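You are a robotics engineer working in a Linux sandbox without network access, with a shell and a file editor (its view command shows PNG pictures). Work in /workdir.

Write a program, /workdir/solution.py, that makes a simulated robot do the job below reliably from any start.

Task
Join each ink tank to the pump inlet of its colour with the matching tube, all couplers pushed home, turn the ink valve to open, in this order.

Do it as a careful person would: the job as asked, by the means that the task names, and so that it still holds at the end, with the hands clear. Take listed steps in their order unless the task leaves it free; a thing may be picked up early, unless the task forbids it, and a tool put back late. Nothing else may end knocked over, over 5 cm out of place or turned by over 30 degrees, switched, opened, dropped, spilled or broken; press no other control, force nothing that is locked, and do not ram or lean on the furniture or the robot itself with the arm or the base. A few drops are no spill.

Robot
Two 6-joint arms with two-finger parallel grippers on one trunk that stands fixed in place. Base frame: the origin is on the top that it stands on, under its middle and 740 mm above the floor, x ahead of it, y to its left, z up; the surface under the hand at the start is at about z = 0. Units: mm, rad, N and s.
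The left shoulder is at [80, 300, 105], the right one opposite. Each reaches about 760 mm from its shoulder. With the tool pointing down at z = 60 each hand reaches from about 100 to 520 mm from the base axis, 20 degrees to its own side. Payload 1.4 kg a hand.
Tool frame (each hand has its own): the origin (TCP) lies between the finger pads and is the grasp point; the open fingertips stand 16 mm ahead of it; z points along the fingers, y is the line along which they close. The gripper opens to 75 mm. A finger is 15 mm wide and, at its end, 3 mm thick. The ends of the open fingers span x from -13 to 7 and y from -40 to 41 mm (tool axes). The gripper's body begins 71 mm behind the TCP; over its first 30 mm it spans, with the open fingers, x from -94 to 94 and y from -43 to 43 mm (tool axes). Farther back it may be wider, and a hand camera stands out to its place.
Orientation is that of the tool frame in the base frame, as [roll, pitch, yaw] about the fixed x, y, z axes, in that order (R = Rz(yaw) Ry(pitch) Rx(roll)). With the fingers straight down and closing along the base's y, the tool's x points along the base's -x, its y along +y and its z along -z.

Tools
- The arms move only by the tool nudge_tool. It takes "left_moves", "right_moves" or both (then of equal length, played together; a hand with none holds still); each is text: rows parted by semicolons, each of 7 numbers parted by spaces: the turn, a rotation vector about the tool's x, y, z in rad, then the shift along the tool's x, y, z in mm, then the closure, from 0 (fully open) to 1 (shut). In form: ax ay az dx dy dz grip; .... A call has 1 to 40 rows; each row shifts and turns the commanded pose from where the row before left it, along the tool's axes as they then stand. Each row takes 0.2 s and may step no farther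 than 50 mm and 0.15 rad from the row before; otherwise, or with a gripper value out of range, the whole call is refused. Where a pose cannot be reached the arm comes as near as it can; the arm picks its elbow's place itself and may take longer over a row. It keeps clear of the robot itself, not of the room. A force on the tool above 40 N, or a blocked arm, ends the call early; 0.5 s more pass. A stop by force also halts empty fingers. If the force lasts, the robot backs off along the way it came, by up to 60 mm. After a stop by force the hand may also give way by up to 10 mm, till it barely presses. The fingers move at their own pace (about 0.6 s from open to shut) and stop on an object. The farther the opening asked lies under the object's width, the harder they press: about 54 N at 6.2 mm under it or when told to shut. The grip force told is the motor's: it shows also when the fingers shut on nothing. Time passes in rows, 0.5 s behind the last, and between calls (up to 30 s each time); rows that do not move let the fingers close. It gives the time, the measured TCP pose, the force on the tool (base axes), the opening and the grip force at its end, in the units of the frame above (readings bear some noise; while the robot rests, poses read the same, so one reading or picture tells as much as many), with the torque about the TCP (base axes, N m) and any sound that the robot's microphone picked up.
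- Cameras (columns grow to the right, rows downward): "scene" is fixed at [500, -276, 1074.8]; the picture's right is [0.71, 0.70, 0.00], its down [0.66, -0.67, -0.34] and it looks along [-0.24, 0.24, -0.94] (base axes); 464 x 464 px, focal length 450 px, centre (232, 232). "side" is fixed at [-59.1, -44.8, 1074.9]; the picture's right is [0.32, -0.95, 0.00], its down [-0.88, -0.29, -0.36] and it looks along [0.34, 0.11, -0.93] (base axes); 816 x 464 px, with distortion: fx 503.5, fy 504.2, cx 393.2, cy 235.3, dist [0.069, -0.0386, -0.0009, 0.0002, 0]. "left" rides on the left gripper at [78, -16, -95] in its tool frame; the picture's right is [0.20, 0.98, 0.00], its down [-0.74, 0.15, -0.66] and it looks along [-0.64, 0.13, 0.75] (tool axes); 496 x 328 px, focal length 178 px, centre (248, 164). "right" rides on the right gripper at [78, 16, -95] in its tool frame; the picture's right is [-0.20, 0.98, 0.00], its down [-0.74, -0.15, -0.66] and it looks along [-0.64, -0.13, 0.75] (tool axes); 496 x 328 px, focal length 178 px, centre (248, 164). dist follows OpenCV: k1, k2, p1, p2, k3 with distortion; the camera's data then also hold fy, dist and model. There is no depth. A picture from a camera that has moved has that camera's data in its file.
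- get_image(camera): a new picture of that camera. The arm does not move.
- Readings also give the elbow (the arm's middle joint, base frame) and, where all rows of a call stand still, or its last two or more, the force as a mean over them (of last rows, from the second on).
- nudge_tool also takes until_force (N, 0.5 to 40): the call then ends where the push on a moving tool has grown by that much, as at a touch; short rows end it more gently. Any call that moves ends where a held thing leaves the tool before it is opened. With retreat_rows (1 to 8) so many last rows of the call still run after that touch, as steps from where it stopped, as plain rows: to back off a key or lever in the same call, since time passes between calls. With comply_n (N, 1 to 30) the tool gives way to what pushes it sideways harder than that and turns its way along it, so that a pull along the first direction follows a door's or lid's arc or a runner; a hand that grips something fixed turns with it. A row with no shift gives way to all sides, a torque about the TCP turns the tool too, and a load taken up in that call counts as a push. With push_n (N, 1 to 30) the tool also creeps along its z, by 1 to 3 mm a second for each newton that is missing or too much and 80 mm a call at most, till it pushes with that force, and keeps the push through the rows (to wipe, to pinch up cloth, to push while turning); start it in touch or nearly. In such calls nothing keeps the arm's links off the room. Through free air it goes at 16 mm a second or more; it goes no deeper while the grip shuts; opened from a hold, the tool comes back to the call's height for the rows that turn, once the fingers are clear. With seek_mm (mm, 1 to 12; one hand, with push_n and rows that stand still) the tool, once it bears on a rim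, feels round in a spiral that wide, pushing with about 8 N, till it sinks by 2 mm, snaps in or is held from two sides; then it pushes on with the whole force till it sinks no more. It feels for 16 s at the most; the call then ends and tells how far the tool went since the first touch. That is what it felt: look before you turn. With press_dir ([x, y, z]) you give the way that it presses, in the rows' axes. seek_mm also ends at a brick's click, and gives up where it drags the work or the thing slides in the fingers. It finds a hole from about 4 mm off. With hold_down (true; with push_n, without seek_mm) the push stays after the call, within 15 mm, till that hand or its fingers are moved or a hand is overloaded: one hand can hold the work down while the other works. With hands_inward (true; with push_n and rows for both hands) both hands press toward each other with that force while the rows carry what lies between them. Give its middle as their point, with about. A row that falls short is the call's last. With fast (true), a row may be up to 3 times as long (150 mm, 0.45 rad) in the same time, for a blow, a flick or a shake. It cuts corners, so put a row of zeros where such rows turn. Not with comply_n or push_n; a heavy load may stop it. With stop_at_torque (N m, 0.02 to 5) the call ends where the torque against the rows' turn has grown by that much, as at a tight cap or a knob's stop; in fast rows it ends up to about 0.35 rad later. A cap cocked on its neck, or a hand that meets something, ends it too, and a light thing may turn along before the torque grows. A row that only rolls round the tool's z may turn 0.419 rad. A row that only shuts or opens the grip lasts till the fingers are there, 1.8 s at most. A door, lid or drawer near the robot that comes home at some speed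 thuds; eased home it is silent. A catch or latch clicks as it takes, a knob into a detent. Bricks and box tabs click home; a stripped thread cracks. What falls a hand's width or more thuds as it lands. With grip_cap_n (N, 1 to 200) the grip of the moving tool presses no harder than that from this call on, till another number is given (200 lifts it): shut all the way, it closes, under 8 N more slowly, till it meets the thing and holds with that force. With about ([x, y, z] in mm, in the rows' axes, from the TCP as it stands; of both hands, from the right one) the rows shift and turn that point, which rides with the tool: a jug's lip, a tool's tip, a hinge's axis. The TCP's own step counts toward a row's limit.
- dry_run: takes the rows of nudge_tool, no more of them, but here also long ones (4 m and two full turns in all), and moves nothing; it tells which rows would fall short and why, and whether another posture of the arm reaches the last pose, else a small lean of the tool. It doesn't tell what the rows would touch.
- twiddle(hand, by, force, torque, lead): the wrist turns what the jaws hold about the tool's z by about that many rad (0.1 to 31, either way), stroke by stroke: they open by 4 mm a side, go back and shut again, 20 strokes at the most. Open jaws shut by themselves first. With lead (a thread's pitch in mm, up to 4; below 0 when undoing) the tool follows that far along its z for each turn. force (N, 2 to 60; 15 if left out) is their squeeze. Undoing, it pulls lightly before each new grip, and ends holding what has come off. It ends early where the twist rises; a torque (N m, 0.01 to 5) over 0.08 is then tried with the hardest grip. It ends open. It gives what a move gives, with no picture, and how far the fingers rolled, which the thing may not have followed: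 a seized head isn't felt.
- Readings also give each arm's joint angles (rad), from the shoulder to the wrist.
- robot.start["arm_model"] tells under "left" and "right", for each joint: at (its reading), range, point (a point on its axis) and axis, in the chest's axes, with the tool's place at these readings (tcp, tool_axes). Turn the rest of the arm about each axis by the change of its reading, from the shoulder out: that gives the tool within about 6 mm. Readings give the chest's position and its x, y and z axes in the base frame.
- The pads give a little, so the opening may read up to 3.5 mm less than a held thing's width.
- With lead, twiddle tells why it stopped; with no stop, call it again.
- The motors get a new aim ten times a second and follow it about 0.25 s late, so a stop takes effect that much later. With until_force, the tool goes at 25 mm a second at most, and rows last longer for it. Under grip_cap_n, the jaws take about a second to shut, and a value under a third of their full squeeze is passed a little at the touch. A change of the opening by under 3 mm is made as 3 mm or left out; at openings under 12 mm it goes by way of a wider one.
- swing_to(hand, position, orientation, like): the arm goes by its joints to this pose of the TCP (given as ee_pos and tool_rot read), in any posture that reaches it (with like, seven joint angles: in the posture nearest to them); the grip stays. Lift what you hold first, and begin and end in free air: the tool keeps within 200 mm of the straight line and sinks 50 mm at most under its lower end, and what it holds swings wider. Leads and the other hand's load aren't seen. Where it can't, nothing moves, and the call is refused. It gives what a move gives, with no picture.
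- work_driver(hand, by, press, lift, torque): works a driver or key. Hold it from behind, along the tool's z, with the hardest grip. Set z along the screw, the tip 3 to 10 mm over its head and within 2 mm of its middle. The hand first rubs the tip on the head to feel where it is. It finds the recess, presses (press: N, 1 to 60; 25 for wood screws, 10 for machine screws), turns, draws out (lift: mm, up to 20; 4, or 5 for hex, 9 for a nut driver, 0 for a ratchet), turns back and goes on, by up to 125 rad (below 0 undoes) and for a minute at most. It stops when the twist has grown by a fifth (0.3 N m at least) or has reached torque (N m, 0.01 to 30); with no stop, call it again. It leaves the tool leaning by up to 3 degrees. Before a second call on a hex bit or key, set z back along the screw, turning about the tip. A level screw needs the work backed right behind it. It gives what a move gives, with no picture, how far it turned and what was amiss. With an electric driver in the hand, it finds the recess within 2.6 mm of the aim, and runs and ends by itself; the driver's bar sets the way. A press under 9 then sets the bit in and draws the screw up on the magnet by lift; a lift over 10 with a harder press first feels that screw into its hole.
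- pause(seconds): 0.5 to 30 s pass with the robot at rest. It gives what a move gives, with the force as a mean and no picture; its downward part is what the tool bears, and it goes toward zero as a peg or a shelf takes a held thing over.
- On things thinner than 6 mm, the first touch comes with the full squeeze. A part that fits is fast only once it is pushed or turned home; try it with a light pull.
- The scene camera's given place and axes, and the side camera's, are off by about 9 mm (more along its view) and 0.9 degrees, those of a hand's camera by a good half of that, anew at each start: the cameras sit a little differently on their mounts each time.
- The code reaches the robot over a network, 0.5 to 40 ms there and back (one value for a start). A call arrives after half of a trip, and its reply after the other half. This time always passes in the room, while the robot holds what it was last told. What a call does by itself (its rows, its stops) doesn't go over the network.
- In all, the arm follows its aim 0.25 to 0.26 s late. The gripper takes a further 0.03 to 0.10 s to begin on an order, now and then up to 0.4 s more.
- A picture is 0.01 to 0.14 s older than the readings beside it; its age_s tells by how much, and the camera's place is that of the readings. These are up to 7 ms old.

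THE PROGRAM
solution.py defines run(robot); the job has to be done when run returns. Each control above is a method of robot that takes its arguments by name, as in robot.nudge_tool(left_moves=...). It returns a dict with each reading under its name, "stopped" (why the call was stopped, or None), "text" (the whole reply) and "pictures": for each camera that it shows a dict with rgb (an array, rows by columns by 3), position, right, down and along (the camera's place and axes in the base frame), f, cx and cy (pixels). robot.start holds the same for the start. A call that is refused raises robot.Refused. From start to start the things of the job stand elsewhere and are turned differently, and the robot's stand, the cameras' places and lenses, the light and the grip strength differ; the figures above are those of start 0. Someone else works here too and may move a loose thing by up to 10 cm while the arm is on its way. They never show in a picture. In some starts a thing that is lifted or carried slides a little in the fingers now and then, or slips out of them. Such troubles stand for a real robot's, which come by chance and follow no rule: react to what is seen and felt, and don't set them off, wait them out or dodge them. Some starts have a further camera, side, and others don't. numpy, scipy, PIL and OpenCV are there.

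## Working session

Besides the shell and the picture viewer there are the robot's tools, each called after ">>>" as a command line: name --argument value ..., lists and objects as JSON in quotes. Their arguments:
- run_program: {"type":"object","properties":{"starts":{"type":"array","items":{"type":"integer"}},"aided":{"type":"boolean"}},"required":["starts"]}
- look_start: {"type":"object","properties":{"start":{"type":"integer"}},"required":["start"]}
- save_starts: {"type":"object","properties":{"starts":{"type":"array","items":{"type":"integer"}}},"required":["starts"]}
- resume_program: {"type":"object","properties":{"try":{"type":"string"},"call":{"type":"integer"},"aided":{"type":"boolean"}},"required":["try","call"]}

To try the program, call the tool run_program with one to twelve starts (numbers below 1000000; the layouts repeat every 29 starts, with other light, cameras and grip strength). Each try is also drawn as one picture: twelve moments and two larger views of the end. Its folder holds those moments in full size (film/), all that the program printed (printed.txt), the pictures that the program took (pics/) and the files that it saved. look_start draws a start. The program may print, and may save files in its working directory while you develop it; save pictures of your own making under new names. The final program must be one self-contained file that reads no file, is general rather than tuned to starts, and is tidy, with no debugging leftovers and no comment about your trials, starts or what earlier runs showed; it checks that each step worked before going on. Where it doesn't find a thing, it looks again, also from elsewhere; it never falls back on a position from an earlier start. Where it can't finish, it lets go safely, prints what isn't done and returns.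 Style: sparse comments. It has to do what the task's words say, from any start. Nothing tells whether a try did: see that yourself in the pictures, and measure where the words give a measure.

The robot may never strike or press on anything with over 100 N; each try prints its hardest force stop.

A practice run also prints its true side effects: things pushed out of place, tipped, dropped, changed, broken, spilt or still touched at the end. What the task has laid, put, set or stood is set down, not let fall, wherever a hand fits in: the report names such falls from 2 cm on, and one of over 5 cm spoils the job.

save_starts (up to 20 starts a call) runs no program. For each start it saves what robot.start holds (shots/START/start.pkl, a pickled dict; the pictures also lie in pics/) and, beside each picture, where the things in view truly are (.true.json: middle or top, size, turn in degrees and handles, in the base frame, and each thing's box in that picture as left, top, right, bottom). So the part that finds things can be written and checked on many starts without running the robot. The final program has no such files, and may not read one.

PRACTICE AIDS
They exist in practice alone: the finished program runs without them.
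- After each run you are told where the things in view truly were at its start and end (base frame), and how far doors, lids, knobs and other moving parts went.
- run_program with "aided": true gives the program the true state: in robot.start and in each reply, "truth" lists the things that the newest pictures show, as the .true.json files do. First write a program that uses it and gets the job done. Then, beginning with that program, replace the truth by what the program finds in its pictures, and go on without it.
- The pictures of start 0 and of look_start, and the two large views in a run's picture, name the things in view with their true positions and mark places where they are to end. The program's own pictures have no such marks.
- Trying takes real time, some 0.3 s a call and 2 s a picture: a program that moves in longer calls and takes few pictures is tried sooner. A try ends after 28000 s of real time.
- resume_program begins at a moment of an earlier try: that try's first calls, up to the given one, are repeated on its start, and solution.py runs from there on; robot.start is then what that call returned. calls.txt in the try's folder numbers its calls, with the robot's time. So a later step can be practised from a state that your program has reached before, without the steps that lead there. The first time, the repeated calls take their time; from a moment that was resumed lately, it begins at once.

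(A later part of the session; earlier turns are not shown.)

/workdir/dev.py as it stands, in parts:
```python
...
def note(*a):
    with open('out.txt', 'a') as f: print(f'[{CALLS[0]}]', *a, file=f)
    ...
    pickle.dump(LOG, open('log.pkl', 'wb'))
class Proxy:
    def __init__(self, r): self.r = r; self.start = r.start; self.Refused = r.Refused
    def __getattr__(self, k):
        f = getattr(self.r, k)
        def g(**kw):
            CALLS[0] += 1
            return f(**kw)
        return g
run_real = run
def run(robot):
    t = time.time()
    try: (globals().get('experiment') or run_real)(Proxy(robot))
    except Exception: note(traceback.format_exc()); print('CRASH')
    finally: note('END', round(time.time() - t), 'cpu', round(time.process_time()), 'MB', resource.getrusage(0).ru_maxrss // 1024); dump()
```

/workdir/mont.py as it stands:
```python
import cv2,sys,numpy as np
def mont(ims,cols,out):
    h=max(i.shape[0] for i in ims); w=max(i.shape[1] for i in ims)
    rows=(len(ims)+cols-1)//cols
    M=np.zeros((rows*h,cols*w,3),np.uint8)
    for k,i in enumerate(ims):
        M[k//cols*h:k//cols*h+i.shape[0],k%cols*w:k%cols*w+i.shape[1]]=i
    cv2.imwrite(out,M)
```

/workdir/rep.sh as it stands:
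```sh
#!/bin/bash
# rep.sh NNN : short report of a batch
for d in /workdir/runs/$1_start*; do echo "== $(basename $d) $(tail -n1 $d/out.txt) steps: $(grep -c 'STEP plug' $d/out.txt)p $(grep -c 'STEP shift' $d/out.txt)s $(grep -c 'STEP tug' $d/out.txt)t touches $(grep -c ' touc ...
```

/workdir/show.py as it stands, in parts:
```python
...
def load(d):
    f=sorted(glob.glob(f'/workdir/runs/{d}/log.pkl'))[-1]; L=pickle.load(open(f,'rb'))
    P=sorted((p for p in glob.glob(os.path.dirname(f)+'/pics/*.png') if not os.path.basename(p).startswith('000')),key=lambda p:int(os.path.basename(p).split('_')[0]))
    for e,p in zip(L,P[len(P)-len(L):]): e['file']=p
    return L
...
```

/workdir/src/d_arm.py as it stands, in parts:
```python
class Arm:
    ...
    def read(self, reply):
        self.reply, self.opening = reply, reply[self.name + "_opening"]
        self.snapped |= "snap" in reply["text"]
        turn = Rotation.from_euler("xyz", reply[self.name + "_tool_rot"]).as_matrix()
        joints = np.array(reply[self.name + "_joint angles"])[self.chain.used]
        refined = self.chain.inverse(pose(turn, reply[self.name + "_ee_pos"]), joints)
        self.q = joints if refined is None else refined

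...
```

```bash
cd /workdir; cat show.py mock.py tr.py pl.py mkres.py sub.py; ls; ls runs | tail -30; df -h . | tail -1
```

```text
import sys,pickle,glob,os
exec(''.join(open(f).read() for f in sorted(glob.glob('/workdir/src/*.py'))))
from mont import mont
np.set_printoptions(precision=1,suppress=True,linewidth=200)
def note(*a): pass
def mark(*a): pass
def keep(*a): pass
def cs(c): return f'{c.colour} {c.centre} yaw {np.degrees(c.yaw):.0f} pit {np.degrees(np.arcsin(c.axis[2])):.1f} q {c.quality:.2f}'
def load(d):
    f=sorted(glob.glob(f'/workdir/runs/{d}/log.pkl'))[-1]; L=pickle.load(open(f,'rb'))
    P=sorted((p for p in glob.glob(os.path.dirname(f)+'/pics/*.png') if not os.path.basename(p).startswith('000')),key=lambda p:int(os.path.basename(p).split('_')[0]))
    for e,p in zip(L,P[len(P)-len(L):]): e['file']=p
    return L
def rgb(e): return e['rgb'] if 'rgb' in e else cv2.imread(e['file'])[...,::-1]
def mk(e): return View(dict(rgb=rgb(e),f=e['f'],cx=e['c'][0],cy=e['c'][1]),e['camera'],e['mount'],e['opening'])
def draw(e,crop=None,z=2,marks=True):
    v=mk(e); im=cv2.resize(rgb(e)[...,::-1],None,fx=z,fy=z,interpolation=cv2.INTER_CUBIC)
    def dot(uv,c):
        for p in uv:
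            if abs(p).max()<2000: cv2.circle(im,tuple(int(round(x)) for x in (p+.5)*z-.5),1 if z>1 else 0,c,-1)
    if marks:
        dot(v.project(FACE_POINTS[::2]),(0,255,255))
        for m in e.get('marks',[]):
            k=Coupler(*m); dot(v.project(k.centre+k.outline(v,BODY,30)[0]),(0,255,0)); dot(v.project(k.at(np.array([NOSE_END,TAIL_END]))),(0,0,255))
    if crop: im=im[crop[1]*z:crop[3]*z,crop[0]*z:crop[2]*z].copy()
    cv2.putText(im,f"{e.get('n')} {e.get('tracked')}",(3,14),0,.5,(0,0,255),1)
    return im
if __name__=='__main__':
    L=load(sys.argv[1]); idx=eval(sys.argv[2]); crop=eval(sys.argv[3]) if len(sys.argv)>3 else None; z=int(sys.argv[4]) if len(sys.argv)>4 else 1
    ims=[draw(e,crop,z,len(sys.argv)<6) for e in L if e['n'] in idx]
    mont(ims,max(1,min(len(ims),1500//ims[0].shape[1])),'/workdir/v/a.png')
from show import *
import time
ST=pickle.load(open(sorted(glob.glob('shots/*/start.pkl'))[0],'rb'))
class Mock:
    start=ST
    def __init__(s): s.job=None; s.reply=dict(ST); s.reply.update(stopped=None,text='')
    def dry_run(s,**k): return dict(text='ok')
    def nudge_tool(s,**k):
        (key,rows),=k.items(); n=key.split('_')[0]; a=[a for a in s.job.arms if a.name==n][0]
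        T=a.chain.forward(a.command); q=a.q
        for r in rows.split(';'):
            v=np.array(r.split(),float); T=T@pose(rot(v[:3]),v[3:6]); q=a.chain.inverse(T,q,-1)
        j=np.zeros(7); j[a.chain.used]=q
        s.reply.update({n+'_ee_pos':T[:3,3],n+'_tool_rot':Rotation.from_matrix(T[:3,:3]).as_euler('xyz'),n+'_joint angles':j,n+'_opening':max(13.4,75*(1-v[6])),n+'_wrist_force':[0,0,0]})
        return s.reply
    def get_image(s,camera): return ST
def job_from(L,views):
    r=Mock(); j=Job(r); r.job=j
    for a in j.arms: a.model=[e for e in L if e['arm']==a.name][-1]['model'].copy(); a.sightings=[]
    j.panel.colours='cyan black magenta black cyan magenta yellow white green white green yellow'.split()
    j.views=[mk(e) for e in views]; j.panel.plugged|=views[-1].get('plugged',set())
    return j
from mock import *
COL=dict(black=(0,0,0),cyan=(255,200,0),magenta=(255,0,255),yellow=(0,220,255),white=(255,255,255),green=(0,160,0))
def plan(S,extra=(),title=''):
    im=np.full((380,1000,3),170,np.uint8); f=lambda p:(int(500-p[1]),int(20-p[0])); g=lambda p:(int(500-p[1]),int(375-p[2]))
    cv2.line(im,f((0,333)),f((0,-333)),(60,60,60),1)
    for e,p in S.runs.items():
        for q in p: cv2.circle(im,f(q),3,COL[e.colour],-1); cv2.circle(im,g(q),2,COL[e.colour],-1)
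        cv2.line(im,f(e.at(-9)),f(e.at(9)),COL[e.colour],13); cv2.line(im,f(e.at(14)),f(e.at(25)),(90,90,90),3)
    for e in extra:
        if e is not None: cv2.arrowedLine(im,f(e.at(-14)),f(e.at(25)),(0,0,255),2,tipLength=.3)
    cv2.putText(im,title,(3,14),0,.5,(0,0,255),1)
    return im
def scene(run,a,b):
    L=load(run); V=[e for e in L if a<e['n']<=b and e['opening']>70]; j=job_from(L,V)
    t=time.process_time(); S=Scene(j.views,j.panel); print(len(V),'views',round(time.process_time()-t,1),[(e.colour[:2],len(p)) for e,p in S.runs.items()])
    return plan(S,title=f'{run} {b}'),j,S
if __name__=='__main__':
    ims=[scene(*a)[0] for a in eval(sys.argv[1])]
    mont(ims,2,'v/a.png')
from tr import *
import show
def go(run,a,b,kinds=None):
    L=load(run); V=[e for e in L if a<e['n']<=b and e['opening']>70]; j=job_from(L,V)
    t=time.process_time(); P=Planner(j.arms,j.panel,j.views,0); t1=time.process_time()
    st=next((s for s in P.steps(COLOURS,j.tries) if not kinds or s.kind in kinds),None)
    print(run,b,len(V),'scene %.1f plan %.1f'%(t1-t,time.process_time()-t1), st and (st.kind,st.arm.name,cs(st.coupler),SOCKET_Y[st.task.socket],st.grasp[:2],st.spot and cs(st.spot)))
    return plan(P.scene,(st.coupler,st.spot) if st else (),f'{run} {b} {st and st.kind}')
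if __name__=='__main__':
    mont([go(*a) for a in eval(sys.argv[1])],2,'v/a.png')
"""mkres.py RUN N exp.py : builds solution.py that restores the state at picture call N, then runs exp(job, held)"""
from show import *
import base64,subprocess
L=load(sys.argv[1]); N=int(sys.argv[2]); ST=pickle.load(open(sorted(glob.glob('shots/*/start.pkl'))[0],'rb'))
import json
start={k:v for k,v in ST.items() if k not in('pictures','truth')}
start['pictures']={n:{k:v for k,v in ST['pictures'][n].items() if k!='rgb'} for n in SIDES}
def plain(o):
    if isinstance(o,dict): return {k:plain(v) for k,v in o.items()}
    if isinstance(o,(list,tuple,set)): return [plain(v) for v in o]
    if isinstance(o,(np.ndarray,np.generic)): return o.tolist()
    return o
S=dict(start=start,arms={},N=N)
P=[e for e in L if e['n']<=N]
for n in SIDES:
    E=[e for e in P if e['arm']==n]; e=E[-1]; T=[x for x in E if x['tracked'] and not(x['opening']<20 and x['camera'][0,3]>-160)]
    S['arms'][n]=dict(model=e['model'],local=e['local'],mount=e['mount'],command=e['command'] if e is P[-1] else None,s=[(x['q'],x['camera']) for x in T[:8]+T[8:][-12:]])
S['plugged']=P[-1]['plugged']; S['arm']=P[-1]['arm']
M=[x for x in P if x['marks']]
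if M: m=M[-1]; h=Coupler(*m['marks'][0]).moved(inv(m['camera']@inv(m['mount']))); S['held']=(h.colour,h.centre,h.axis)
code=f'''
import json
STATE=json.loads({json.dumps(plain(S))!r})
def experiment(robot):
    reply=robot.start; robot.start=STATE['start']; job=Job(robot); CALLS[0]=STATE['N']
    job.panel.colours='cyan black magenta black cyan magenta yellow white green white green yellow'.split(); job.panel.plugged|=set(STATE['plugged'])
    for a in job.arms:
        s=STATE['arms'][a.name]; a.model,a.local,a.mount=(np.array(s[k]) for k in('model','local','mount'))
        a.sightings=[(np.array(q),np.array(c),np.diag(1/MODEL_SPREAD/1.3)) for q,c in s['s']]
    reply=robot.pause(seconds=0.5)
    for a in job.arms:
        s=STATE['arms'][a.name]; a.read(reply); a.command=a.q.copy() if s['command'] is None else np.array(s['command']); a.parked=a.name!=STATE['arm']
        a.grip=1.0 if a.opening<16 else 1-a.opening/75
    h=STATE.get('held'); held=h and Coupler(h[0],h[1],np.array(h[2]))
    exp(job,[a for a in job.arms if a.name==STATE['arm']][0],held)
'''
open('res.py','w').write(code+open(sys.argv[3]).read()); subprocess.run(['./build.sh','res.py'])
def sub(p,*pairs):
    p='/workdir/src/'+p; s=open(p).read()
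    for a,b in pairs:
        assert s.count(a)==1,(p,a,s.count(a))
        s=s.replace(a,b)
    open(p,'w').write(s)
__pycache__
ba.pkl
ba.py
ba2.py
boot.py
boot2.py
boot3.pkl
boot3.py
build.sh
cs.py
dev.py
e1.py
e2.py
e3.py
e4.py
e5.py
e6.py
e7.py
e8.py
e9.py
ex1.py
ex2.py
ex3.py
ex4.py
ex5.py
exlib.py
fr.py
kin.py
mkres.py
mock.py
mont.py
p1.py
pics
pl.py
rep.sh
res.py
runs
shots
show.py
solution.py
src
src_v1
src_v2
start0
sub.py
t1.py
t2.pkl
t2.py
t3.py
t4.py
t5.py
t6.py
tips.py
tr.py
trk.py
v
x1.py
x2.py
x3.py
x4.py
017_start36
017_start38
017_start41
017_start43
017_start45
017_start48
017_start50
017_start52
017_start55
018_start55
019_start55
020_start55
021_start31
021_start55
022_start34
022_start36
023_start34
024_start0
024_start12
024_start3
024_start7
025_start0
026_start0
026_start1
026_start12
026_start2
026_start3
026_start4
026_start5
026_start6
/dev/vda        252G  3.8G   78G   5% /
```

```bash
cd /workdir; python3 - <<'E'
s=open('dev.py').read()
s=s.replace("""class Proxy:
    def __init__(self, r): self.r = r; self.start = r.start; self.Refused = r.Refused
""","""class Cap(BaseException): pass
T0 = time.time(); CAP_REAL = 2900
class Proxy:
    def __init__(self, r): self.r = r; self.start = r.start; self.Refused = r.Refused
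""").replace("""            CALLS[0] += 1
""","""            CALLS[0] += 1
            if time.time() - T0 > CAP_REAL: raise Cap()
""").replace("""    except Exception: note""","""    except Cap: note('FAILED cap')
    except Exception: note""")
open('dev.py','w').write(s)
E
./rep.sh 026 | cut -c1-170 | awk '/^==/{n=0} n++<16'
```

```text
== 026_start0 [862] END 2333 cpu 79 MB 281 steps: 12p 3s 6t touches 22
[547]    STOP stopped in row 14 (left hand): the arm was blocked; the commanded pose is now the measured one False
[549] TROUBLE the left arm was stopped: stopped in row 14 (left hand): the arm was blocked; the commanded pose is now the measured
[643]    STOP stopped in row 6 (right hand): the force on the tool passed its limit at 46 N (the readings are from after the stop)
[643] TROUBLE the right arm was stopped: stopped in row 6 (right hand): the force on the tool passed its limit at 46 N (the readin
[702]    STOP stopped in row 1 (right hand): the held thing left the tool; the commanded pose is now the measured one False
[704] TROUBLE the right arm was stopped: stopped in row 1 (right hand): the held thing left the tool; the commanded pose is now th
[734]    STOP stopped in row 1 (right hand): the held thing left the tool; the commanded pose is now the measured one False
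[736] TROUBLE the right arm was stopped: stopped in row 1 (right hand): the held thing left the tool; the commanded pose is now th
[861] FAILED these tubes are not joined: green
-1.5 -1.75 -1.25 -2.5 -0.75 0.25 -1.0 0.25 None* 
== 026_start1 [5499] END 15521 cpu 217 MB 586 steps: 36p 22s 12t touches 356
[122]    STOP stopped in row 3 (right hand): the force on the tool passed its limit at 40 N (the readings are from after the stop)
[191]    STOP stopped in row 3 (right hand): the force on the tool passed its limit at 40 N (the readings are from after the stop)
[220]    STOP stopped in row 3 (right hand): the force on the tool passed its limit at 40 N (the readings are from after the stop)
[224] TROUBLE the cyan coupler does not go in
[236] TROUBLE the cyan coupler is not where it was seen
[316] TROUBLE the white coupler is not where it was seen
[576]    STOP stopped in row 2 (left hand): the force on the tool passed its limit at 44 N (the readings are from after the stop);
[578] TROUBLE the magenta coupler does not go in
[694] TROUBLE the black coupler is not where it was seen
[897] TROUBLE the black coupler does not go in
[1234] TROUBLE the hand would touch a tank
[1532] TROUBLE the yellow coupler does not go in
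[1794] TROUBLE the yellow coupler does not go in
[2035] TROUBLE the hand would touch a tank
[2276] TROUBLE the hand would touch a tank
== 026_start12 [2706] END 3758 cpu 223 MB 280 steps: 10p 60s 0t touches 11
[2705] FAILED these tubes are not joined: magenta

== 026_start2 [536] END 1318 cpu 56 MB 440 steps: 12p 2s 0t touches 12
-1.25 -1.25 -1.75 -1.5 -1.0 -1.0 -1.5 -1.5 -1.5 -0.75 -1.5 -0.75 L-90 L-180 
== 026_start3 [1009] END 2009 cpu 90 MB 283 steps: 19p 7s 4t touches 16
[75]    STOP stopped in row 3 (left hand): the force on the tool passed its limit at 40 N (the readings are from after the stop); 
[270]    STOP t: 326.7
[272] TROUBLE the right arm was stopped: out of reach
[280]    STOP t: 338.9
[282]    STOP t: 340.3
[282] TROUBLE the right arm was stopped: out of reach
[397]    STOP t: 478.8
[399]    STOP t: 480.3
[399] TROUBLE the right arm was stopped: out of reach
[491] TROUBLE the green coupler does not sit well in the fingers
[512] TROUBLE the green coupler does not sit well in the fingers
[858]    STOP stopped in row 1 (right hand): the held thing left the tool; the commanded pose is now the measured one False
[860] TROUBLE the right arm was stopped: stopped in row 1 (right hand): the held thing left the tool; the commanded pose is now th
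[892]    STOP stopped in row 4 (right hand): the held thing left the tool; the commanded pose is now the measured one False
[894] TROUBLE the right arm was stopped: stopped in row 4 (right hand): the held thing left the tool; the commanded pose is now th
== 026_start4 [1239] END 2488 cpu 114 MB 282 steps: 17p 8s 11t touches 14
[229] TROUBLE the black coupler does not sit well in the fingers
[251] TROUBLE the black coupler does not sit well in the fingers
[534] TROUBLE the right hand does not hold the coupler
[590] TROUBLE the right hand does not hold the coupler
[758] TROUBLE the cyan coupler does not sit well in the fingers
[849]    STOP stopped in row 6 (right hand): the force on the tool passed its limit at 42 N (the readings are from after the stop)
[849] TROUBLE the right arm was stopped: stopped in row 6 (right hand): the force on the tool passed its limit at 42 N (the readin
[945]    STOP stopped in row 4 (right hand): the held thing left the tool; the commanded pose is now the measured one False
[947] TROUBLE the right arm was stopped: stopped in row 4 (right hand): the held thing left the tool; the commanded pose is now th
[979]    STOP stopped in row 3 (right hand): the held thing left the tool; the commanded pose is now the measured one False
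[981] TROUBLE the right arm was stopped: stopped in row 3 (right hand): the held thing left the tool; the commanded pose is now th
-1.0 -1.0 -1.25 -1.75 -1.5 -2.0 -1.75 -1.25 -1.4 -1.5 -1.25 -1.0 -1.25 -2.25 -1.25 -2.0 -1.5 -0.75 -0.5 0.25 None* None* -1.5 -1.0 -1.25 -1.5 -1.5 -1.75 -0.75 -1.0 -0.75 
== 026_start5 [660] END 1398 cpu 58 MB 283 steps: 12p 7s 1t touches 13
-1.0 -1.75 -0.25 -1.75 -1.25 -1.0 -1.5 -1.25 -1.75 0.0 -2.0 -1.5 L-89 L-180 
== 026_start6 [454] END 1305 cpu 49 MB 281 steps: 9p 1s 1t touches 18
[45]    STOP stopped in row 3 (right hand): the force on the tool passed its limit at 40 N (the readings are from after the stop);
[433]    STOP t: 549.9
[435]    STOP t: 551.5
[435] TROUBLE the right arm was stopped: out of reach
[454] TROUBLE the right arm cannot reach that pose
[454] TROUBLE the right arm cannot reach that pose
[454] TROUBLE the right arm cannot reach that pose
[454] TROUBLE the right arm cannot reach that pose
[454] TROUBLE the right arm cannot reach that pose
[454] TROUBLE the right arm cannot reach that pose
[454] TROUBLE the right arm cannot reach that pose
[454] TROUBLE the right arm cannot reach that pose
[454] TROUBLE the right arm cannot reach that pose
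[454] TROUBLE the right arm cannot reach that pose
[454] TROUBLE the right arm cannot reach that pose
```

```bash
cd /workdir; ls runs/026_start6; grep -n "STEP\|STOP\|TROUBLE\|option" runs/026_start6/out.txt | cut -c1-260 | head -90
```

```text
calls.txt
film
film.png
log.pkl
out.txt
pics
printed.txt
solution.py
1:[25]  option black [-66.8 -40.    7. ] yaw -23 pit -0.7 q 8.51 to 240.0 cost 84
2:[25]  option black [-90.3 -99.6   6.9] yaw -22 pit -0.5 q 9.31 to 100.0 cost 155
3:[25]  option cyan [-64.4 207.1   7.4] yaw -2 pit 0.2 q 3.15 to 300.0 cost 53
4:[25]  option cyan [-80.3 155.    7.6] yaw -2 pit 0.2 q 4.93 to 60.0 cost 57
5:[25]  option magenta [-98.3 322.7   7.3] yaw 15 pit -0.0 q 2.83 to 180.0 cost 145
6:[25]  option magenta [-81.3 261.3   7.3] yaw 15 pit 0.0 q 3.64 to 20.0 cost 70
7:[25]  option yellow [-117.7 -157.3    7.3] yaw -11 pit -0.0 q 8.43 to -20.0 cost 55
8:[25]  option yellow [-128.9 -220.3    7.4] yaw -11 pit -0.3 q 6.55 to -300.0 cost 50
9:[25]  option white [-48.8 100.6   7.5] yaw -20 pit 0.2 q 5.34 to -60.0 cost 137
10:[25]  option white [-71.7  41.    7.3] yaw -22 pit -0.3 q 5.48 to -180.0 cost 58
11:[25]  option green [ -68.2 -295.5    7.4] yaw -12 pit -0.1 q 8.12 to -100.0 cost 68
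12:[25]  option green [ -81.2 -357.9    7.5] yaw -12 pit -0.2 q 5.53 to -240.0 cost 149
13:[27] STEP plug right yellow [-128.9 -220.3    7.4] yaw -11 pit -0.3 q 6.55 to -300.0 (0.735, 0) None t 14.7
26:[45]    STOP stopped in row 3 (right hand): the force on the tool passed its limit at 40 N (the readings are from after the stop); the commanded pose is now the measured one True
36:[66]  option yellow [-110.5 -161.1    7.4] yaw 49 pit -0.1 q 3.25 to -20.0 cost -80
37:[67] STEP plug right yellow [-110.5 -161.1    7.4] yaw 49 pit -0.1 q 3.25 to -20.0 (0.63, 0) None t 79.7
54:[107]  option black [-66.8 -39.8   7.4] yaw -22 pit 0.1 q 5.09 to 240.0 cost 106
55:[107]  option black [-90.7 -99.1   7.4] yaw -22 pit 0.0 q 5.11 to 100.0 cost 176
56:[107]  option cyan [-64.4 206.9   7.6] yaw -4 pit 0.3 q 3.16 to 300.0 cost 53
57:[107]  option cyan [-80.3 155.3   7.5] yaw -1 pit -0.1 q 2.34 to 60.0 cost 57
58:[107]  option magenta [-98.  322.6   7.7] yaw 15 pit -0.1 q 3.79 to 180.0 cost 144
59:[107]  option magenta [-81.  261.3   7.6] yaw 15 pit -0.1 q 3.70 to 20.0 cost 70
60:[107]  option white [-48.5 100.6   7.4] yaw -20 pit 0.0 q 5.59 to -60.0 cost 112
61:[107]  option white [-72.9  41.9   7.5] yaw -22 pit -0.1 q 5.35 to -180.0 cost 33
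62:[107]  option green [ -68.7 -295.3    7.5] yaw -12 pit 0.1 q 2.93 to -100.0 cost 45
63:[107]  option green [ -81.3 -357.1    7.7] yaw -12 pit 0.0 q 3.45 to -240.0 cost 108
64:[108] STEP plug left white [-72.9  41.9   7.5] yaw -22 pit -0.1 q 5.35 to -180.0 (0.735, 0) None t 127.9
85:[143]  option white [-109.1   11.6    7.9] yaw 57 pit -0.1 q 2.67 to -60.0 cost -61
86:[144] STEP plug left white [-109.1   11.6    7.9] yaw 57 pit -0.1 q 2.67 to -60.0 (0.63, 0) None t 170.2
103:[184]  option black [-66.5 -39.9   7.4] yaw -22 pit 0.1 q 4.35 to 240.0 cost 94
104:[184]  option black [-90.8 -99.1   7.5] yaw -22 pit -0.0 q 4.45 to 100.0 cost 166
105:[184]  option cyan [-64.3 206.4   7.6] yaw -5 pit 0.1 q 2.82 to 300.0 cost 26
106:[184]  option cyan [-80.1 154.3   7.5] yaw -1 pit 0.0 q 2.40 to 60.0 cost 26
107:[184]  option magenta [-98.  322.7   7.6] yaw 15 pit -0.1 q 3.91 to 180.0 cost 114
108:[184]  option magenta [-81.1 261.4   7.5] yaw 15 pit -0.1 q 3.64 to 20.0 cost 40
109:[184]  option green [ -68.9 -295.     7.7] yaw -11 pit 0.6 q 3.28 to -100.0 cost 45
110:[184]  option green [ -81.4 -357.2    7.6] yaw -11 pit -0.2 q 3.42 to -240.0 cost 108
111:[186] STEP plug left cyan [-80.1 154.3   7.5] yaw -1 pit 0.0 q 2.40 to 60.0 (0.63, 0) None t 211.8
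132:[221]  option cyan [-70.2 200.3   7.4] yaw 36 pit -0.0 q 1.05 to 300.0 cost -80
133:[222] STEP plug left cyan [-70.2 200.3   7.4] yaw 36 pit -0.0 q 1.05 to 300.0 (0.735, 0) None t 265.3
149:[261]  option black [-66.9 -39.6   7.5] yaw -22 pit -0.0 q 4.52 to 240.0 cost 64
150:[261]  option black [-90.8 -99.2   7.4] yaw -22 pit -0.0 q 3.71 to 100.0 cost 137
151:[261]  option magenta [-98.  322.6   7.7] yaw 15 pit -0.0 q 3.97 to 180.0 cost 91
152:[261]  option magenta [-81.1 261.4   7.5] yaw 16 pit 0.0 q 2.86 to 20.0 cost 45
153:[261]  option green [ -69.  -295.5    7.5] yaw -12 pit -0.1 q 2.88 to -100.0 cost 45
154:[261]  option green [ -81.4 -357.3    7.7] yaw -12 pit -0.1 q 3.62 to -240.0 cost 108
155:[263] STEP plug left magenta [-81.1 261.4   7.5] yaw 16 pit 0.0 q 2.86 to 20.0 (0.735, 0) None t 304.8
203:[338]  option magenta [-146.9  163.3    7.4] yaw 65 pit -0.0 q 1.98 to 180.0 cost -80
204:[339] STEP plug left magenta [-146.9  163.3    7.4] yaw 65 pit -0.0 q 1.98 to 180.0 (0.735, 0) None t 421.1
220:[378]  option black [-66.8 -39.6   7.4] yaw -22 pit -0.1 q 4.27 to 240.0 cost 55
221:[378]  option black [-90.8 -99.2   7.1] yaw -23 pit -0.7 q 5.02 to 100.0 cost 125
222:[378]  option green [ -68.3 -295.     7.7] yaw -11 pit 0.3 q 3.60 to -100.0 cost 45
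223:[378]  option green [ -81.6 -357.1    7.6] yaw -12 pit -0.2 q 3.65 to -240.0 cost 108
224:[379] STEP plug right green [ -81.6 -357.1    7.6] yaw -12 pit -0.2 q 3.65 to -240.0 (0.735, 0) None t 470.4
240:[407]  option green [ -61.2 -290.6    7.5] yaw -76 pit 0.0 q 2.44 to -100.0 cost -50
241:[424]  option black [-66.9 -39.7   7.4] yaw -22 pit -0.1 q 4.28 to 240.0 cost 55
242:[424]  option black [-90.1 -99.2   7.6] yaw -22 pit -0.8 q 3.66 to 100.0 cost 126
243:[424]  option green [ -61.9 -291.4    7.7] yaw -75 pit -0.1 q 2.59 to -100.0 cost -50
244:[426] STEP tug right green [ -86.3 -217.5    3. ] yaw -66 pit 3.1 q 0.00 to -100.0 (0.45, 0) green [-244.7 -205.     6. ] yaw 49 pit 0.0 q 0.00 t 517.6
247:[433]    STOP t: 549.9
255:[435]    STOP t: 551.5
263:[435] TROUBLE the right arm was stopped: out of reach
264:[441]  option green [ -55.7 -287.4    7.5] yaw -73 pit -0.1 q 2.59 to -100.0 cost -63
265:[442] STEP shift right green [ -55.7 -287.4    7.5] yaw -73 pit -0.1 q 2.59 to -100.0 (0.15, 3.141592653589793) green [-205.   -60.     7.5] yaw 0 pit 0.0 q 0.00 t 558.3
273:[454] TROUBLE the right arm cannot reach that pose
274:[454] TROUBLE the right arm cannot reach that pose
275:[454] TROUBLE the right arm cannot reach that pose
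276:[454] TROUBLE the right arm cannot reach that pose
277:[454] TROUBLE the right arm cannot reach that pose
278:[454] TROUBLE the right arm cannot reach that pose
279:[454] TROUBLE the right arm cannot reach that pose
280:[454] TROUBLE the right arm cannot reach that pose
281:[454] TROUBLE the right arm cannot reach that pose
282:[454] TROUBLE the right arm cannot reach that pose
283:[454] TROUBLE the right arm cannot reach that pose
284:[454] TROUBLE the right arm cannot reach that pose
285:[454] TROUBLE the right arm cannot reach that pose
286:[454] TROUBLE the right arm cannot reach that pose
287:[454] TROUBLE the right arm cannot reach that pose
288:[454] TROUBLE the right arm cannot reach that pose
289:[454] TROUBLE the right arm cannot reach that pose
290:[454] TROUBLE the right arm cannot reach that pose
291:[454] TROUBLE the right arm cannot reach that pose
292:[454] TROUBLE the right arm cannot reach that pose
293:[454] TROUBLE the right arm cannot reach that pose
294:[454] TROUBLE the right arm cannot reach that pose
295:[454] TROUBLE the right arm cannot reach that pose
296:[454] TROUBLE the right arm cannot reach that pose
297:[454] TROUBLE the right arm cannot reach that pose
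298:[454] TROUBLE the right arm cannot reach that pose
```

```bash
cd /workdir; sed -n 224,273p runs/026_start6/out.txt | cut -c1-330; sed -n 425,460p runs/026_start6/calls.txt | cut -c1-200
```

```text
[379] STEP plug right green [ -81.6 -357.1    7.6] yaw -12 pit -0.2 q 3.65 to -240.0 (0.735, 0) None t 470.4
[381]    refit green [ -78.2 -357.6    6.2] yaw -12 pit -0.8 q 0.95
[381]   pre 45 green [ -81.3 -356.7    8.1] yaw -12 pit -0.2 q 4.60 0.42 [ 1.4 -0.5  3. ]
[383]    refit green [ -78.7 -358.1    6.7] yaw -12 pit -0.2 q 0.93
[383]   pre 20 green [ -81.5 -357.2    7.9] yaw -12 pit -0.2 q 5.53 0.12 [ 0.5 -0.8  1.1]
[384]   at [ 1.8 -0.2  0.2 -0.3 -0.4 -0.3] [-0.2, -0.6, -0.4]
[385]   closed 13.2 [ 1.7 -1.  -0.8 -0.4 -0.2 -0.3]
[388]   held green [-3.9  0.  13.9] yaw 180 pit 42.6 q 0.00 -> green [-5.2  0.  17.1] yaw 180 pit 42.9 q 0.82 13.2
[392]    touch [0. 0.] [-0.4 -0.3] [ 0.8  0.  -1.1]
[393]     push 5 [ 3.5 -0.1  0.3] [-1.5  1.1 -0.8 -0.   0.1 -0. ] 
[394]     push 11 [ 8.4 -0.6  0.8] [-8.3  0.8 -0.8  0.   0.   0. ] 
[395]     seen [ 6.3  0.  -0.1]
[396]     push 16 [10.5 -0.9  0.3] [-16.   -1.3   1.9   0.   -0.1   0. ] 
[397]     push 20 [15.2 -1.   0.7] [-18.8  -0.2   4.8   0.    0.   -0. ] SNAP
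[398]     push 12 [14.3 -0.6  0.4] [-11.4  -0.1  -1.4   0.   -0.    0. ] SNAP
[399]     push 0 [12.6 -0.2 -0.8] [ 1.3  0.5 -3.4  0.  -0.1 -0. ] SNAP
[407]  option green [ -61.2 -290.6    7.5] yaw -76 pit 0.0 q 2.44 to -100.0 cost -50
[424]  option black [-66.9 -39.7   7.4] yaw -22 pit -0.1 q 4.28 to 240.0 cost 55
[424]  option black [-90.1 -99.2   7.6] yaw -22 pit -0.8 q 3.66 to 100.0 cost 126
[424]  option green [ -61.9 -291.4    7.7] yaw -75 pit -0.1 q 2.59 to -100.0 cost -50
[426] STEP tug right green [ -86.3 -217.5    3. ] yaw -66 pit 3.1 q 0.00 to -100.0 (0.45, 0) green [-244.7 -205.     6. ] yaw 49 pit 0.0 q 0.00 t 517.6
[429]   at [-0.8 -1.3  0.2  0.  -0.4  0.3] [1.1, 0.7, 1.3]
[430]   pinched 3.8 1.8
[433]    STOP t: 549.9
left_ee_pos: [268.8, 430.4, 154.0]
left_tool_rot: [-3.14, 0.228, 3.138]
left_wrist_force: [-0.8, -0.9, -0.4]
left_ft_torque: [0.03, -0.01, 0.02]
left_opening: 74.9
left_finger_force: 0.1
left False
[435]    STOP t: 551.5
left_ee_pos: [268.9, 430.4, 154.1]
left_tool_rot: [-3.14, 0.228, 3.138]
left_wrist_force: [-0.5, -0.9, -0.5]
left_ft_torque: [0.04, -0.01, -0.01]
left_opening: 74.9
left_finger_force: 0.0
lef False
[435] TROUBLE the right arm was stopped: out of reach
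[441]  option green [ -55.7 -287.4    7.5] yaw -73 pit -0.1 q 2.59 to -100.0 cost -63
[442] STEP shift right green [ -55.7 -287.4    7.5] yaw -73 pit -0.1 q 2.59 to -100.0 (0.15, 3.141592653589793) green [-205.   -60.     7.5] yaw 0 pit 0.0 q 0.00 t 558.3
[444]    refit green [ -59.1 -285.7    4. ] yaw -74 pit 0.2 q 0.86
[444]   pre 45 green [ -58.6 -288.     7.8] yaw -74 pit 0.2 q 3.45 0.38 [ 2.1  2.  -0.9]
[446]    refit green [ -59.2 -286.     4.4] yaw -74 pit 0.3 q 0.85
[446]   pre 20 green [ -58.8 -288.3    7.6] yaw -74 pit 0.1 q 4.30 0.31 [ 3.6  1.  -1.4]
[447]   at [ 4.3  1.1  2.3  0.  -0.7 -0.2] [-0.3, 0.0, 1.8]
[448]   at [ 4.3  0.8  0.3  0.2 -1.3  0.1] [0.7, 0.0, 1.3]
[449]   closed 13.2 [ 3.8  0.6  0.3  0.1 -1.2  0.1]
[454] TROUBLE the right arm cannot reach that pose
425 532.9 s nudge_tool
426 532.9 s dry_run
427 536.3 s nudge_tool
428 536.3 s get_image
429 538.0 s nudge_tool
430 539.7 s nudge_tool
431 541.0 s nudge_tool
432 548.1 s nudge_tool
433 549.9 s nudge_tool
434 550.8 s nudge_tool
435 551.5 s nudge_tool
436 554.5 s nudge_tool
437 554.5 s get_image
438 556.4 s nudge_tool
439 556.4 s get_image
440 558.3 s nudge_tool
441 558.3 s get_image
442 561.0 s dry_run
443 565.3 s nudge_tool
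444 565.3 s get_image
445 566.3 s nudge_tool
446 566.3 s get_image
447 567.5 s nudge_tool
448 568.4 s nudge_tool
449 569.3 s nudge_tool
450 570.7 s nudge_tool
451 576.2 s nudge_tool
452 577.6 s nudge_tool
453 578.5 s nudge_tool
454 580.2 s nudge_tool
```

View /workdir/runs/026_start6/film.png

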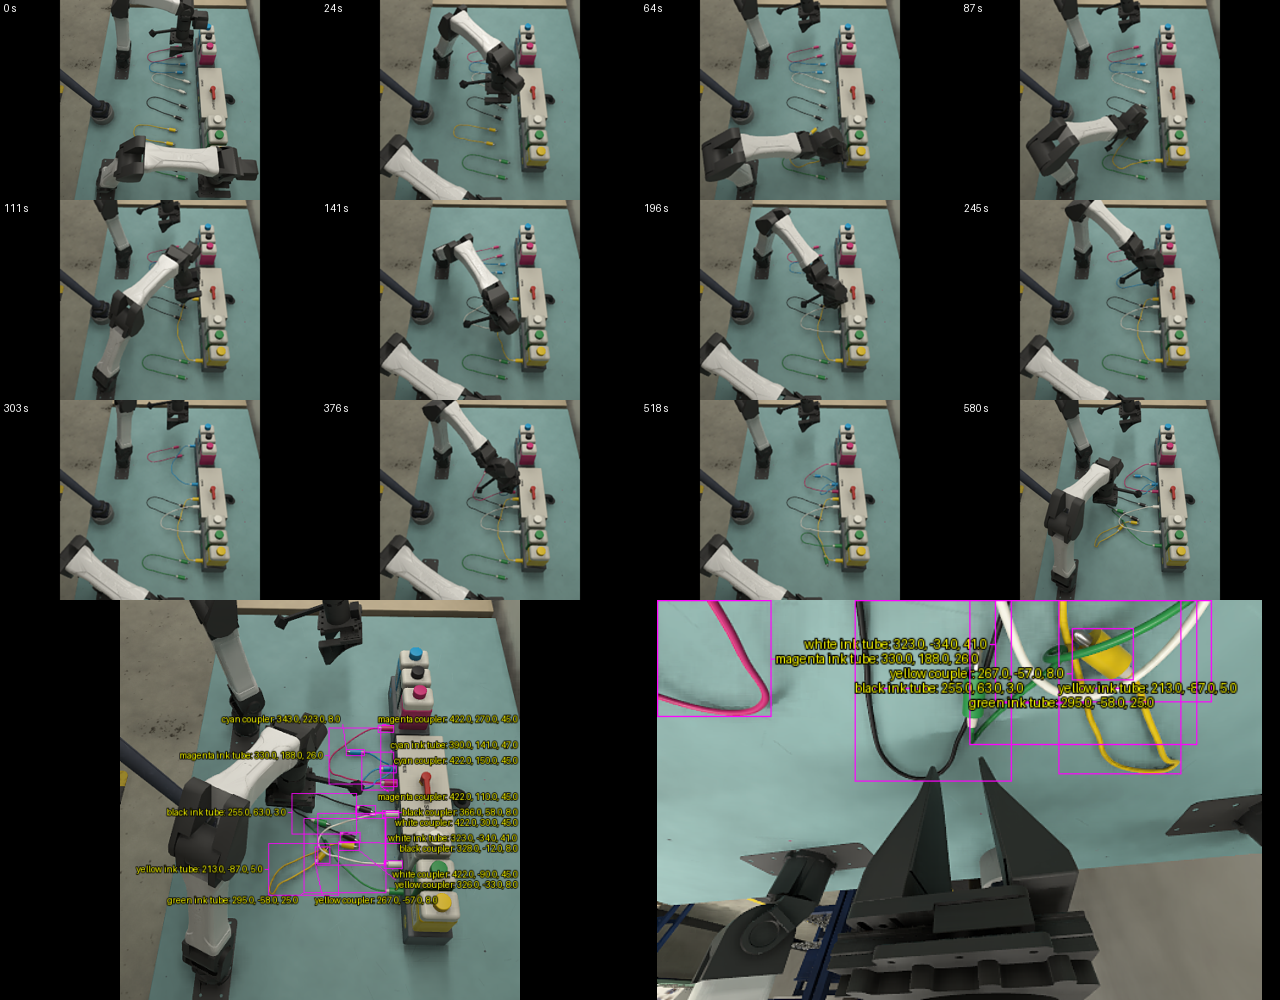

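```bash
cd /workdir; sed -n 155,220p runs/026_start6/out.txt | cut -c1-170; python3 -c "
from show import *
L=load('026_start6'); print([(e['n'],e['arm'][0],round(e['opening'])) for e in L if 240<e['n']<460])"
```

```text
[263] STEP plug left magenta [-81.1 261.4   7.5] yaw 16 pit 0.0 q 2.86 to 20.0 (0.735, 0) None t 304.8
[265]    refit magenta [-78.  262.6   5.6] yaw 16 pit -0.2 q 0.91
[265]   pre 45 magenta [-81.1 261.4   7.3] yaw 16 pit 0.0 q 3.77 0.33 [ 3.7 -1.5  0.3]
[267]    refit magenta [-78.1 262.6   6.2] yaw 16 pit 0.3 q 0.86
[267]   pre 20 magenta [-81.1 261.4   7.3] yaw 16 pit 0.1 q 4.63 0.02 [ 2.7 -1.  -0.3]
[268]   at [ 0.5  1.8  0.8 -0.  -0.6 -0.1] [-1.4, 0.3, -0.1]
[269]   at [-0.1  0.9  1.3  0.  -0.7  0.1] [0.2, 1.1, -0.8]
[270]   closed 13.4 [-0.8  0.1  0.8 -0.  -0.5  0.1]
[273]   held magenta [-4.7 -0.  16.8] yaw -180 pit 42.6 q 0.00 -> magenta [-4.6  0.3 16.9] yaw -180 pit 41.6 q 0.77 13.4
[277]    touch [0. 0.] [-6.  6.] [-14.  -36.8   3.7]
[278]     push 5 [-13.8 -40.4   5.1] [-10.6   0.3   2.7  -0.    0.1  -0. ] 
[279]     push 11 [-12.5 -40.5   6.4] [-15.7  -0.6   3.   -0.    0.1   0. ] 
[280]     seen [-17.3 -45.8   5.7]
[281]     push 0 [-14.5 -42.    6.1] [-5.4  0.2  0.9 -0.   0.  -0. ] 
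[284]    touch [0. 0.] [4.7 6. ] [2.6 3.7 6.5]
[285]     push 5 [3.9 5.2 7.7] [-8.7  0.2  2.4 -0.1 -0.1 -0. ] 
[286]     push 11 [5.3 5.8 8.6] [-14.3  -0.5   0.2  -0.   -0.1   0. ] 
[287]     seen [0.8 1.2 7.9]
[288]     push 0 [2.9 5.3 7.4] [-2.4 -2.5 -0.1  0.   0.   0.1] 
[291]    touch [0. 0.] [-2.5  6. ] [ 2.5 -2.2  6.1]
[292]     push 5 [ 3.6 -2.   7.6] [-6.9  0.3 -1.  -0.  -0.  -0. ] 
[293]     push 11 [ 5.  -1.2  8.6] [-12.4   1.2  -0.3  -0.   -0.    0. ] 
[294]     seen [ 0.6 -5.6  7.8]
[295]     push 0 [ 2.9 -2.3  7.6] [-1.1 -0.6 -1.4 -0.  -0.1  0. ] 
[298]    touch [0. 0.] [-3.3  6. ] [ 2.4 -3.8 -1.3]
[299]     push 5 [ 3.5 -3.9 -0. ] [-7.   1.5 -0.1 -0.1  0.  -0. ] 
[300]     push 11 [ 4.8 -2.9  0.4] [-14.    1.1  -0.9  -0.1  -0.1   0. ] 
[301]     seen [ 0.8 -7.1 -0.1]
[302]     push 0 [ 2.6 -4.3 -0.3] [-1.1  0.1 -1.2  0.  -0.   0. ] 
[305]    touch [0. 0.] [-3.6  6. ] [ 2.5 -3.7  0.1]
[306]     push 5 [ 3.2 -3.8  0. ] [-6.3  1.4 -0.7 -0.  -0.1 -0.1] 
[307]     push 11 [ 4.7 -3.1  0.3] [-13.6   1.6   0.2  -0.1  -0.1  -0. ] 
[308]     seen [ 0.9 -7.1 -0. ]
[309]     push 0 [ 2.6 -3.9 -0.6] [-1.2 -0.4 -0.5  0.   0.  -0. ] 
[312]    touch [0. 0.] [-3.1  6. ] [ 2.3 -3.7 -1.1]
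[313]     push 5 [ 3.6 -3.9 -1.3] [-6.5  1.6 -0.8 -0.1 -0.1 -0.1] 
[314]     push 11 [ 4.7 -3.  -0.7] [-9.1 -0.4 -0.6 -0.   0.  -0. ] 
[315]     seen [ 0.8 -7.1 -1.3]
[316]     push 0 [ 1.7 -4.9 -2.1] [-0.5  1.2 -0.9 -0.   0.  -0. ] 
[319]   held magenta [-4.6  0.3 16.9] yaw -180 pit 41.6 q 0.77 -> magenta [-3.9  0.  15.8] yaw -180 pit 40.5 q 0.69 13.4
[323]    touch [0. 0.] [-4.1  2.8] [0.7 0.2 0.7]
[324]     push 5 [2.9 0.3 2.1] [-3.3  0.2 -0.3 -0.   0.   0. ] 
[325]     push 11 [6.5 0.8 2.6] [-8.9  1.  -1.2 -0.  -0.  -0.1] 
[326]     seen [4.6 0.  1.2]
[327]     push 16 [9.1 1.5 1.7] [-16.1   0.5   4.2   0.   -0.    0. ] 
[328]     push 20 [13.6  2.1  2. ] [-19.2   0.2   3.7  -0.   -0.1   0. ] SNAP
[329]     push 12 [12.9  1.4  2.4] [-15.3  -0.6   2.2   0.   -0.    0.2] SNAP
[330]     push 0 [10.4 -0.1  1.3] [-0.5 -0.9 -0.8  0.  -0.1  0. ] SNAP
[338]  option magenta [-146.9  163.3    7.4] yaw 65 pit -0.0 q 1.98 to 180.0 cost -80
[339] STEP plug left magenta [-146.9  163.3    7.4] yaw 65 pit -0.0 q 1.98 to 180.0 (0.735, 0) None t 421.1
[341]    refit magenta [-145.4  165.3    4.7] yaw 66 pit 0.1 q 0.82
[341]   pre 45 magenta [-146.3  162.5    6.3] yaw 65 pit 0.3 q 2.80 0.41 [ 3.2 -3.   0.7]
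[343]    refit magenta [-145.7  166.     5.5] yaw 65 pit 0.6 q 0.84
[343]   pre 20 magenta [-146.7  162.8    6.7] yaw 65 pit 0.3 q 3.65 0.05 [ 2.8 -3.6  2. ]
[344]   at [-1.1 -1.2  0.  -0.6 -0.4  0.3] [0.4, -1.9, 0.6]
[345]   closed 13.2 [-0.9 -0.6  0.  -0.1 -0.5 -0.1]
[348]   held magenta [-5.5 -0.  16.3] yaw 180 pit 41.9 q 0.00 -> magenta [-7.3  0.2 18. ] yaw -180 pit 42.5 q 0.74 13.2
[352]    touch [0. 0.] [0.1 0. ] [ 0.9 -0.3  0.9]
[353]     push 5 [ 2.  -0.2  0.7] [-2.5 -0.7 -1.9  0.   0.   0. ] 
[354]     push 11 [6.9 0.5 1.4] [-6.9  0.7 -3.4 -0.  -0.   0. ] 
[355]     seen [4.9 0.1 0.1]
[356]     push 16 [9.4 0.7 1.2] [-14.3  -0.1   2.9  -0.    0.    0. ] 
[357]     push 20 [14.2  0.6  1.6] [-18.1  -0.2   1.2  -0.   -0.1  -0. ] SNAP
[358]     push 12 [13.8  0.3  1.3] [-12.7   0.2  -0.1  -0.   -0.1  -0. ] SNAP
[359]     push 0 [11.2 -1.3 -0.5] [-1.7 -0.2 -0.1 -0.  -0.1  0. ] SNAP
[378]  option black [-66.8 -39.6   7.4] yaw -22 pit -0.1 q 4.27 to 240.0 cost 55
[(246, 'l', 75), (248, 'l', 75), (250, 'l', 75), (252, 'l', 75), (255, 'r', 75), (257, 'r', 75), (259, 'r', 75), (261, 'r', 75), (265, 'l', 26), (267, 'l', 26), (273, 'l', 13), (275, 'l', 13), (280, 'l', 13), (287, 'l', 13), (294, 'l', 13), (301, 'l', 13), (308, 'l', 13), (315, 'l', 13), (319, 'l', 13), (321, 'l', 13), (326, 'l', 13), (334, 'l', 75), (336, 'l', 75), (338, 'l', 75), (341, 'l', 26), (343, 'l', 26), (348, 'l', 13), (350, 'l', 13), (355, 'l', 13), (363, 'l', 75), (365, 'l', 75), (367, 'l', 75), (369, 'l', 75), (372, 'r', 75), (374, 'r', 75), (376, 'r', 75), (378, 'r', 75), (381, 'r', 26), (383, 'r', 26), (388, 'r', 13), (390, 'r', 13), (395, 'r', 13), (403, 'r', 75), (405, 'r', 75), (407, 'r', 75), (409, 'r', 75), (411, 'r', 75), (413, 'r', 75), (415, 'r', 75), (418, 'l', 75), (420, 'l', 75), (422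, 'l', 75), (424, 'l', 75), (428, 'r', 26), (437, 'r', 75), (439, 'r', 75), (441, 'r', 75), (444, 'r', 26), (446, 'r', 26)]
```

```bash
cd /workdir; python3 tr.py "[('026_start6',0,25),('026_start6',90,107),('026_start6',165,184),('026_start6',243,261),('026_start6',330,338),('026_start6',360,378),('026_start6',407,424),('026_start6',435,441)]"
```

```text
12 views 3.9 [('bl', 22), ('bl', 22), ('cy', 22), ('cy', 22), ('ma', 22), ('ma', 22), ('ye', 12), ('ye', 12), ('wh', 22), ('wh', 22), ('gr', 22), ('gr', 22)]
8 views 2.2 [('bl', 22), ('bl', 22), ('cy', 22), ('cy', 22), ('ma', 22), ('ma', 22), ('ye', 22), ('ye', 22), ('wh', 22), ('wh', 22), ('gr', 22), ('gr', 22)]
8 views 1.7 [('bl', 11), ('bl', 22), ('cy', 22), ('cy', 22), ('ma', 22), ('ma', 22), ('ye', 22), ('ye', 22), ('wh', 22), ('wh', 22), ('gr', 22), ('gr', 22)]
8 views 1.5 [('bl', 22), ('bl', 11), ('cy', 22), ('cy', 22), ('ma', 22), ('ma', 22), ('ye', 22), ('ye', 22), ('wh', 22), ('wh', 22), ('gr', 22), ('gr', 22)]
3 views 0.5 [('bl', 43), ('cy', 1), ('cy', 13), ('ma', 22), ('ma', 15), ('ye', 10), ('ye', 1), ('wh', 9), ('wh', 1)]
8 views 1.2 [('bl', 11), ('bl', 22), ('cy', 1), ('cy', 15), ('ma', 22), ('ma', 22), ('ye', 22), ('ye', 22), ('wh', 22), ('wh', 22), ('gr', 22), ('gr', 22)]
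8 views 1.2 [('bl', 22), ('bl', 12), ('cy', 1), ('cy', 14), ('ma', 22), ('ma', 22), ('ye', 22), ('ye', 22), ('wh', 22), ('wh', 22), ('gr', 22), ('gr', 22)]
3 views 0.6 [('bl', 14), ('bl', 15), ('cy', 1), ('cy', 22), ('ma', 1), ('ma', 22), ('ye', 1), ('ye', 1), ('wh', 22), ('wh', 22), ('gr', 22), ('gr', 22)]
```

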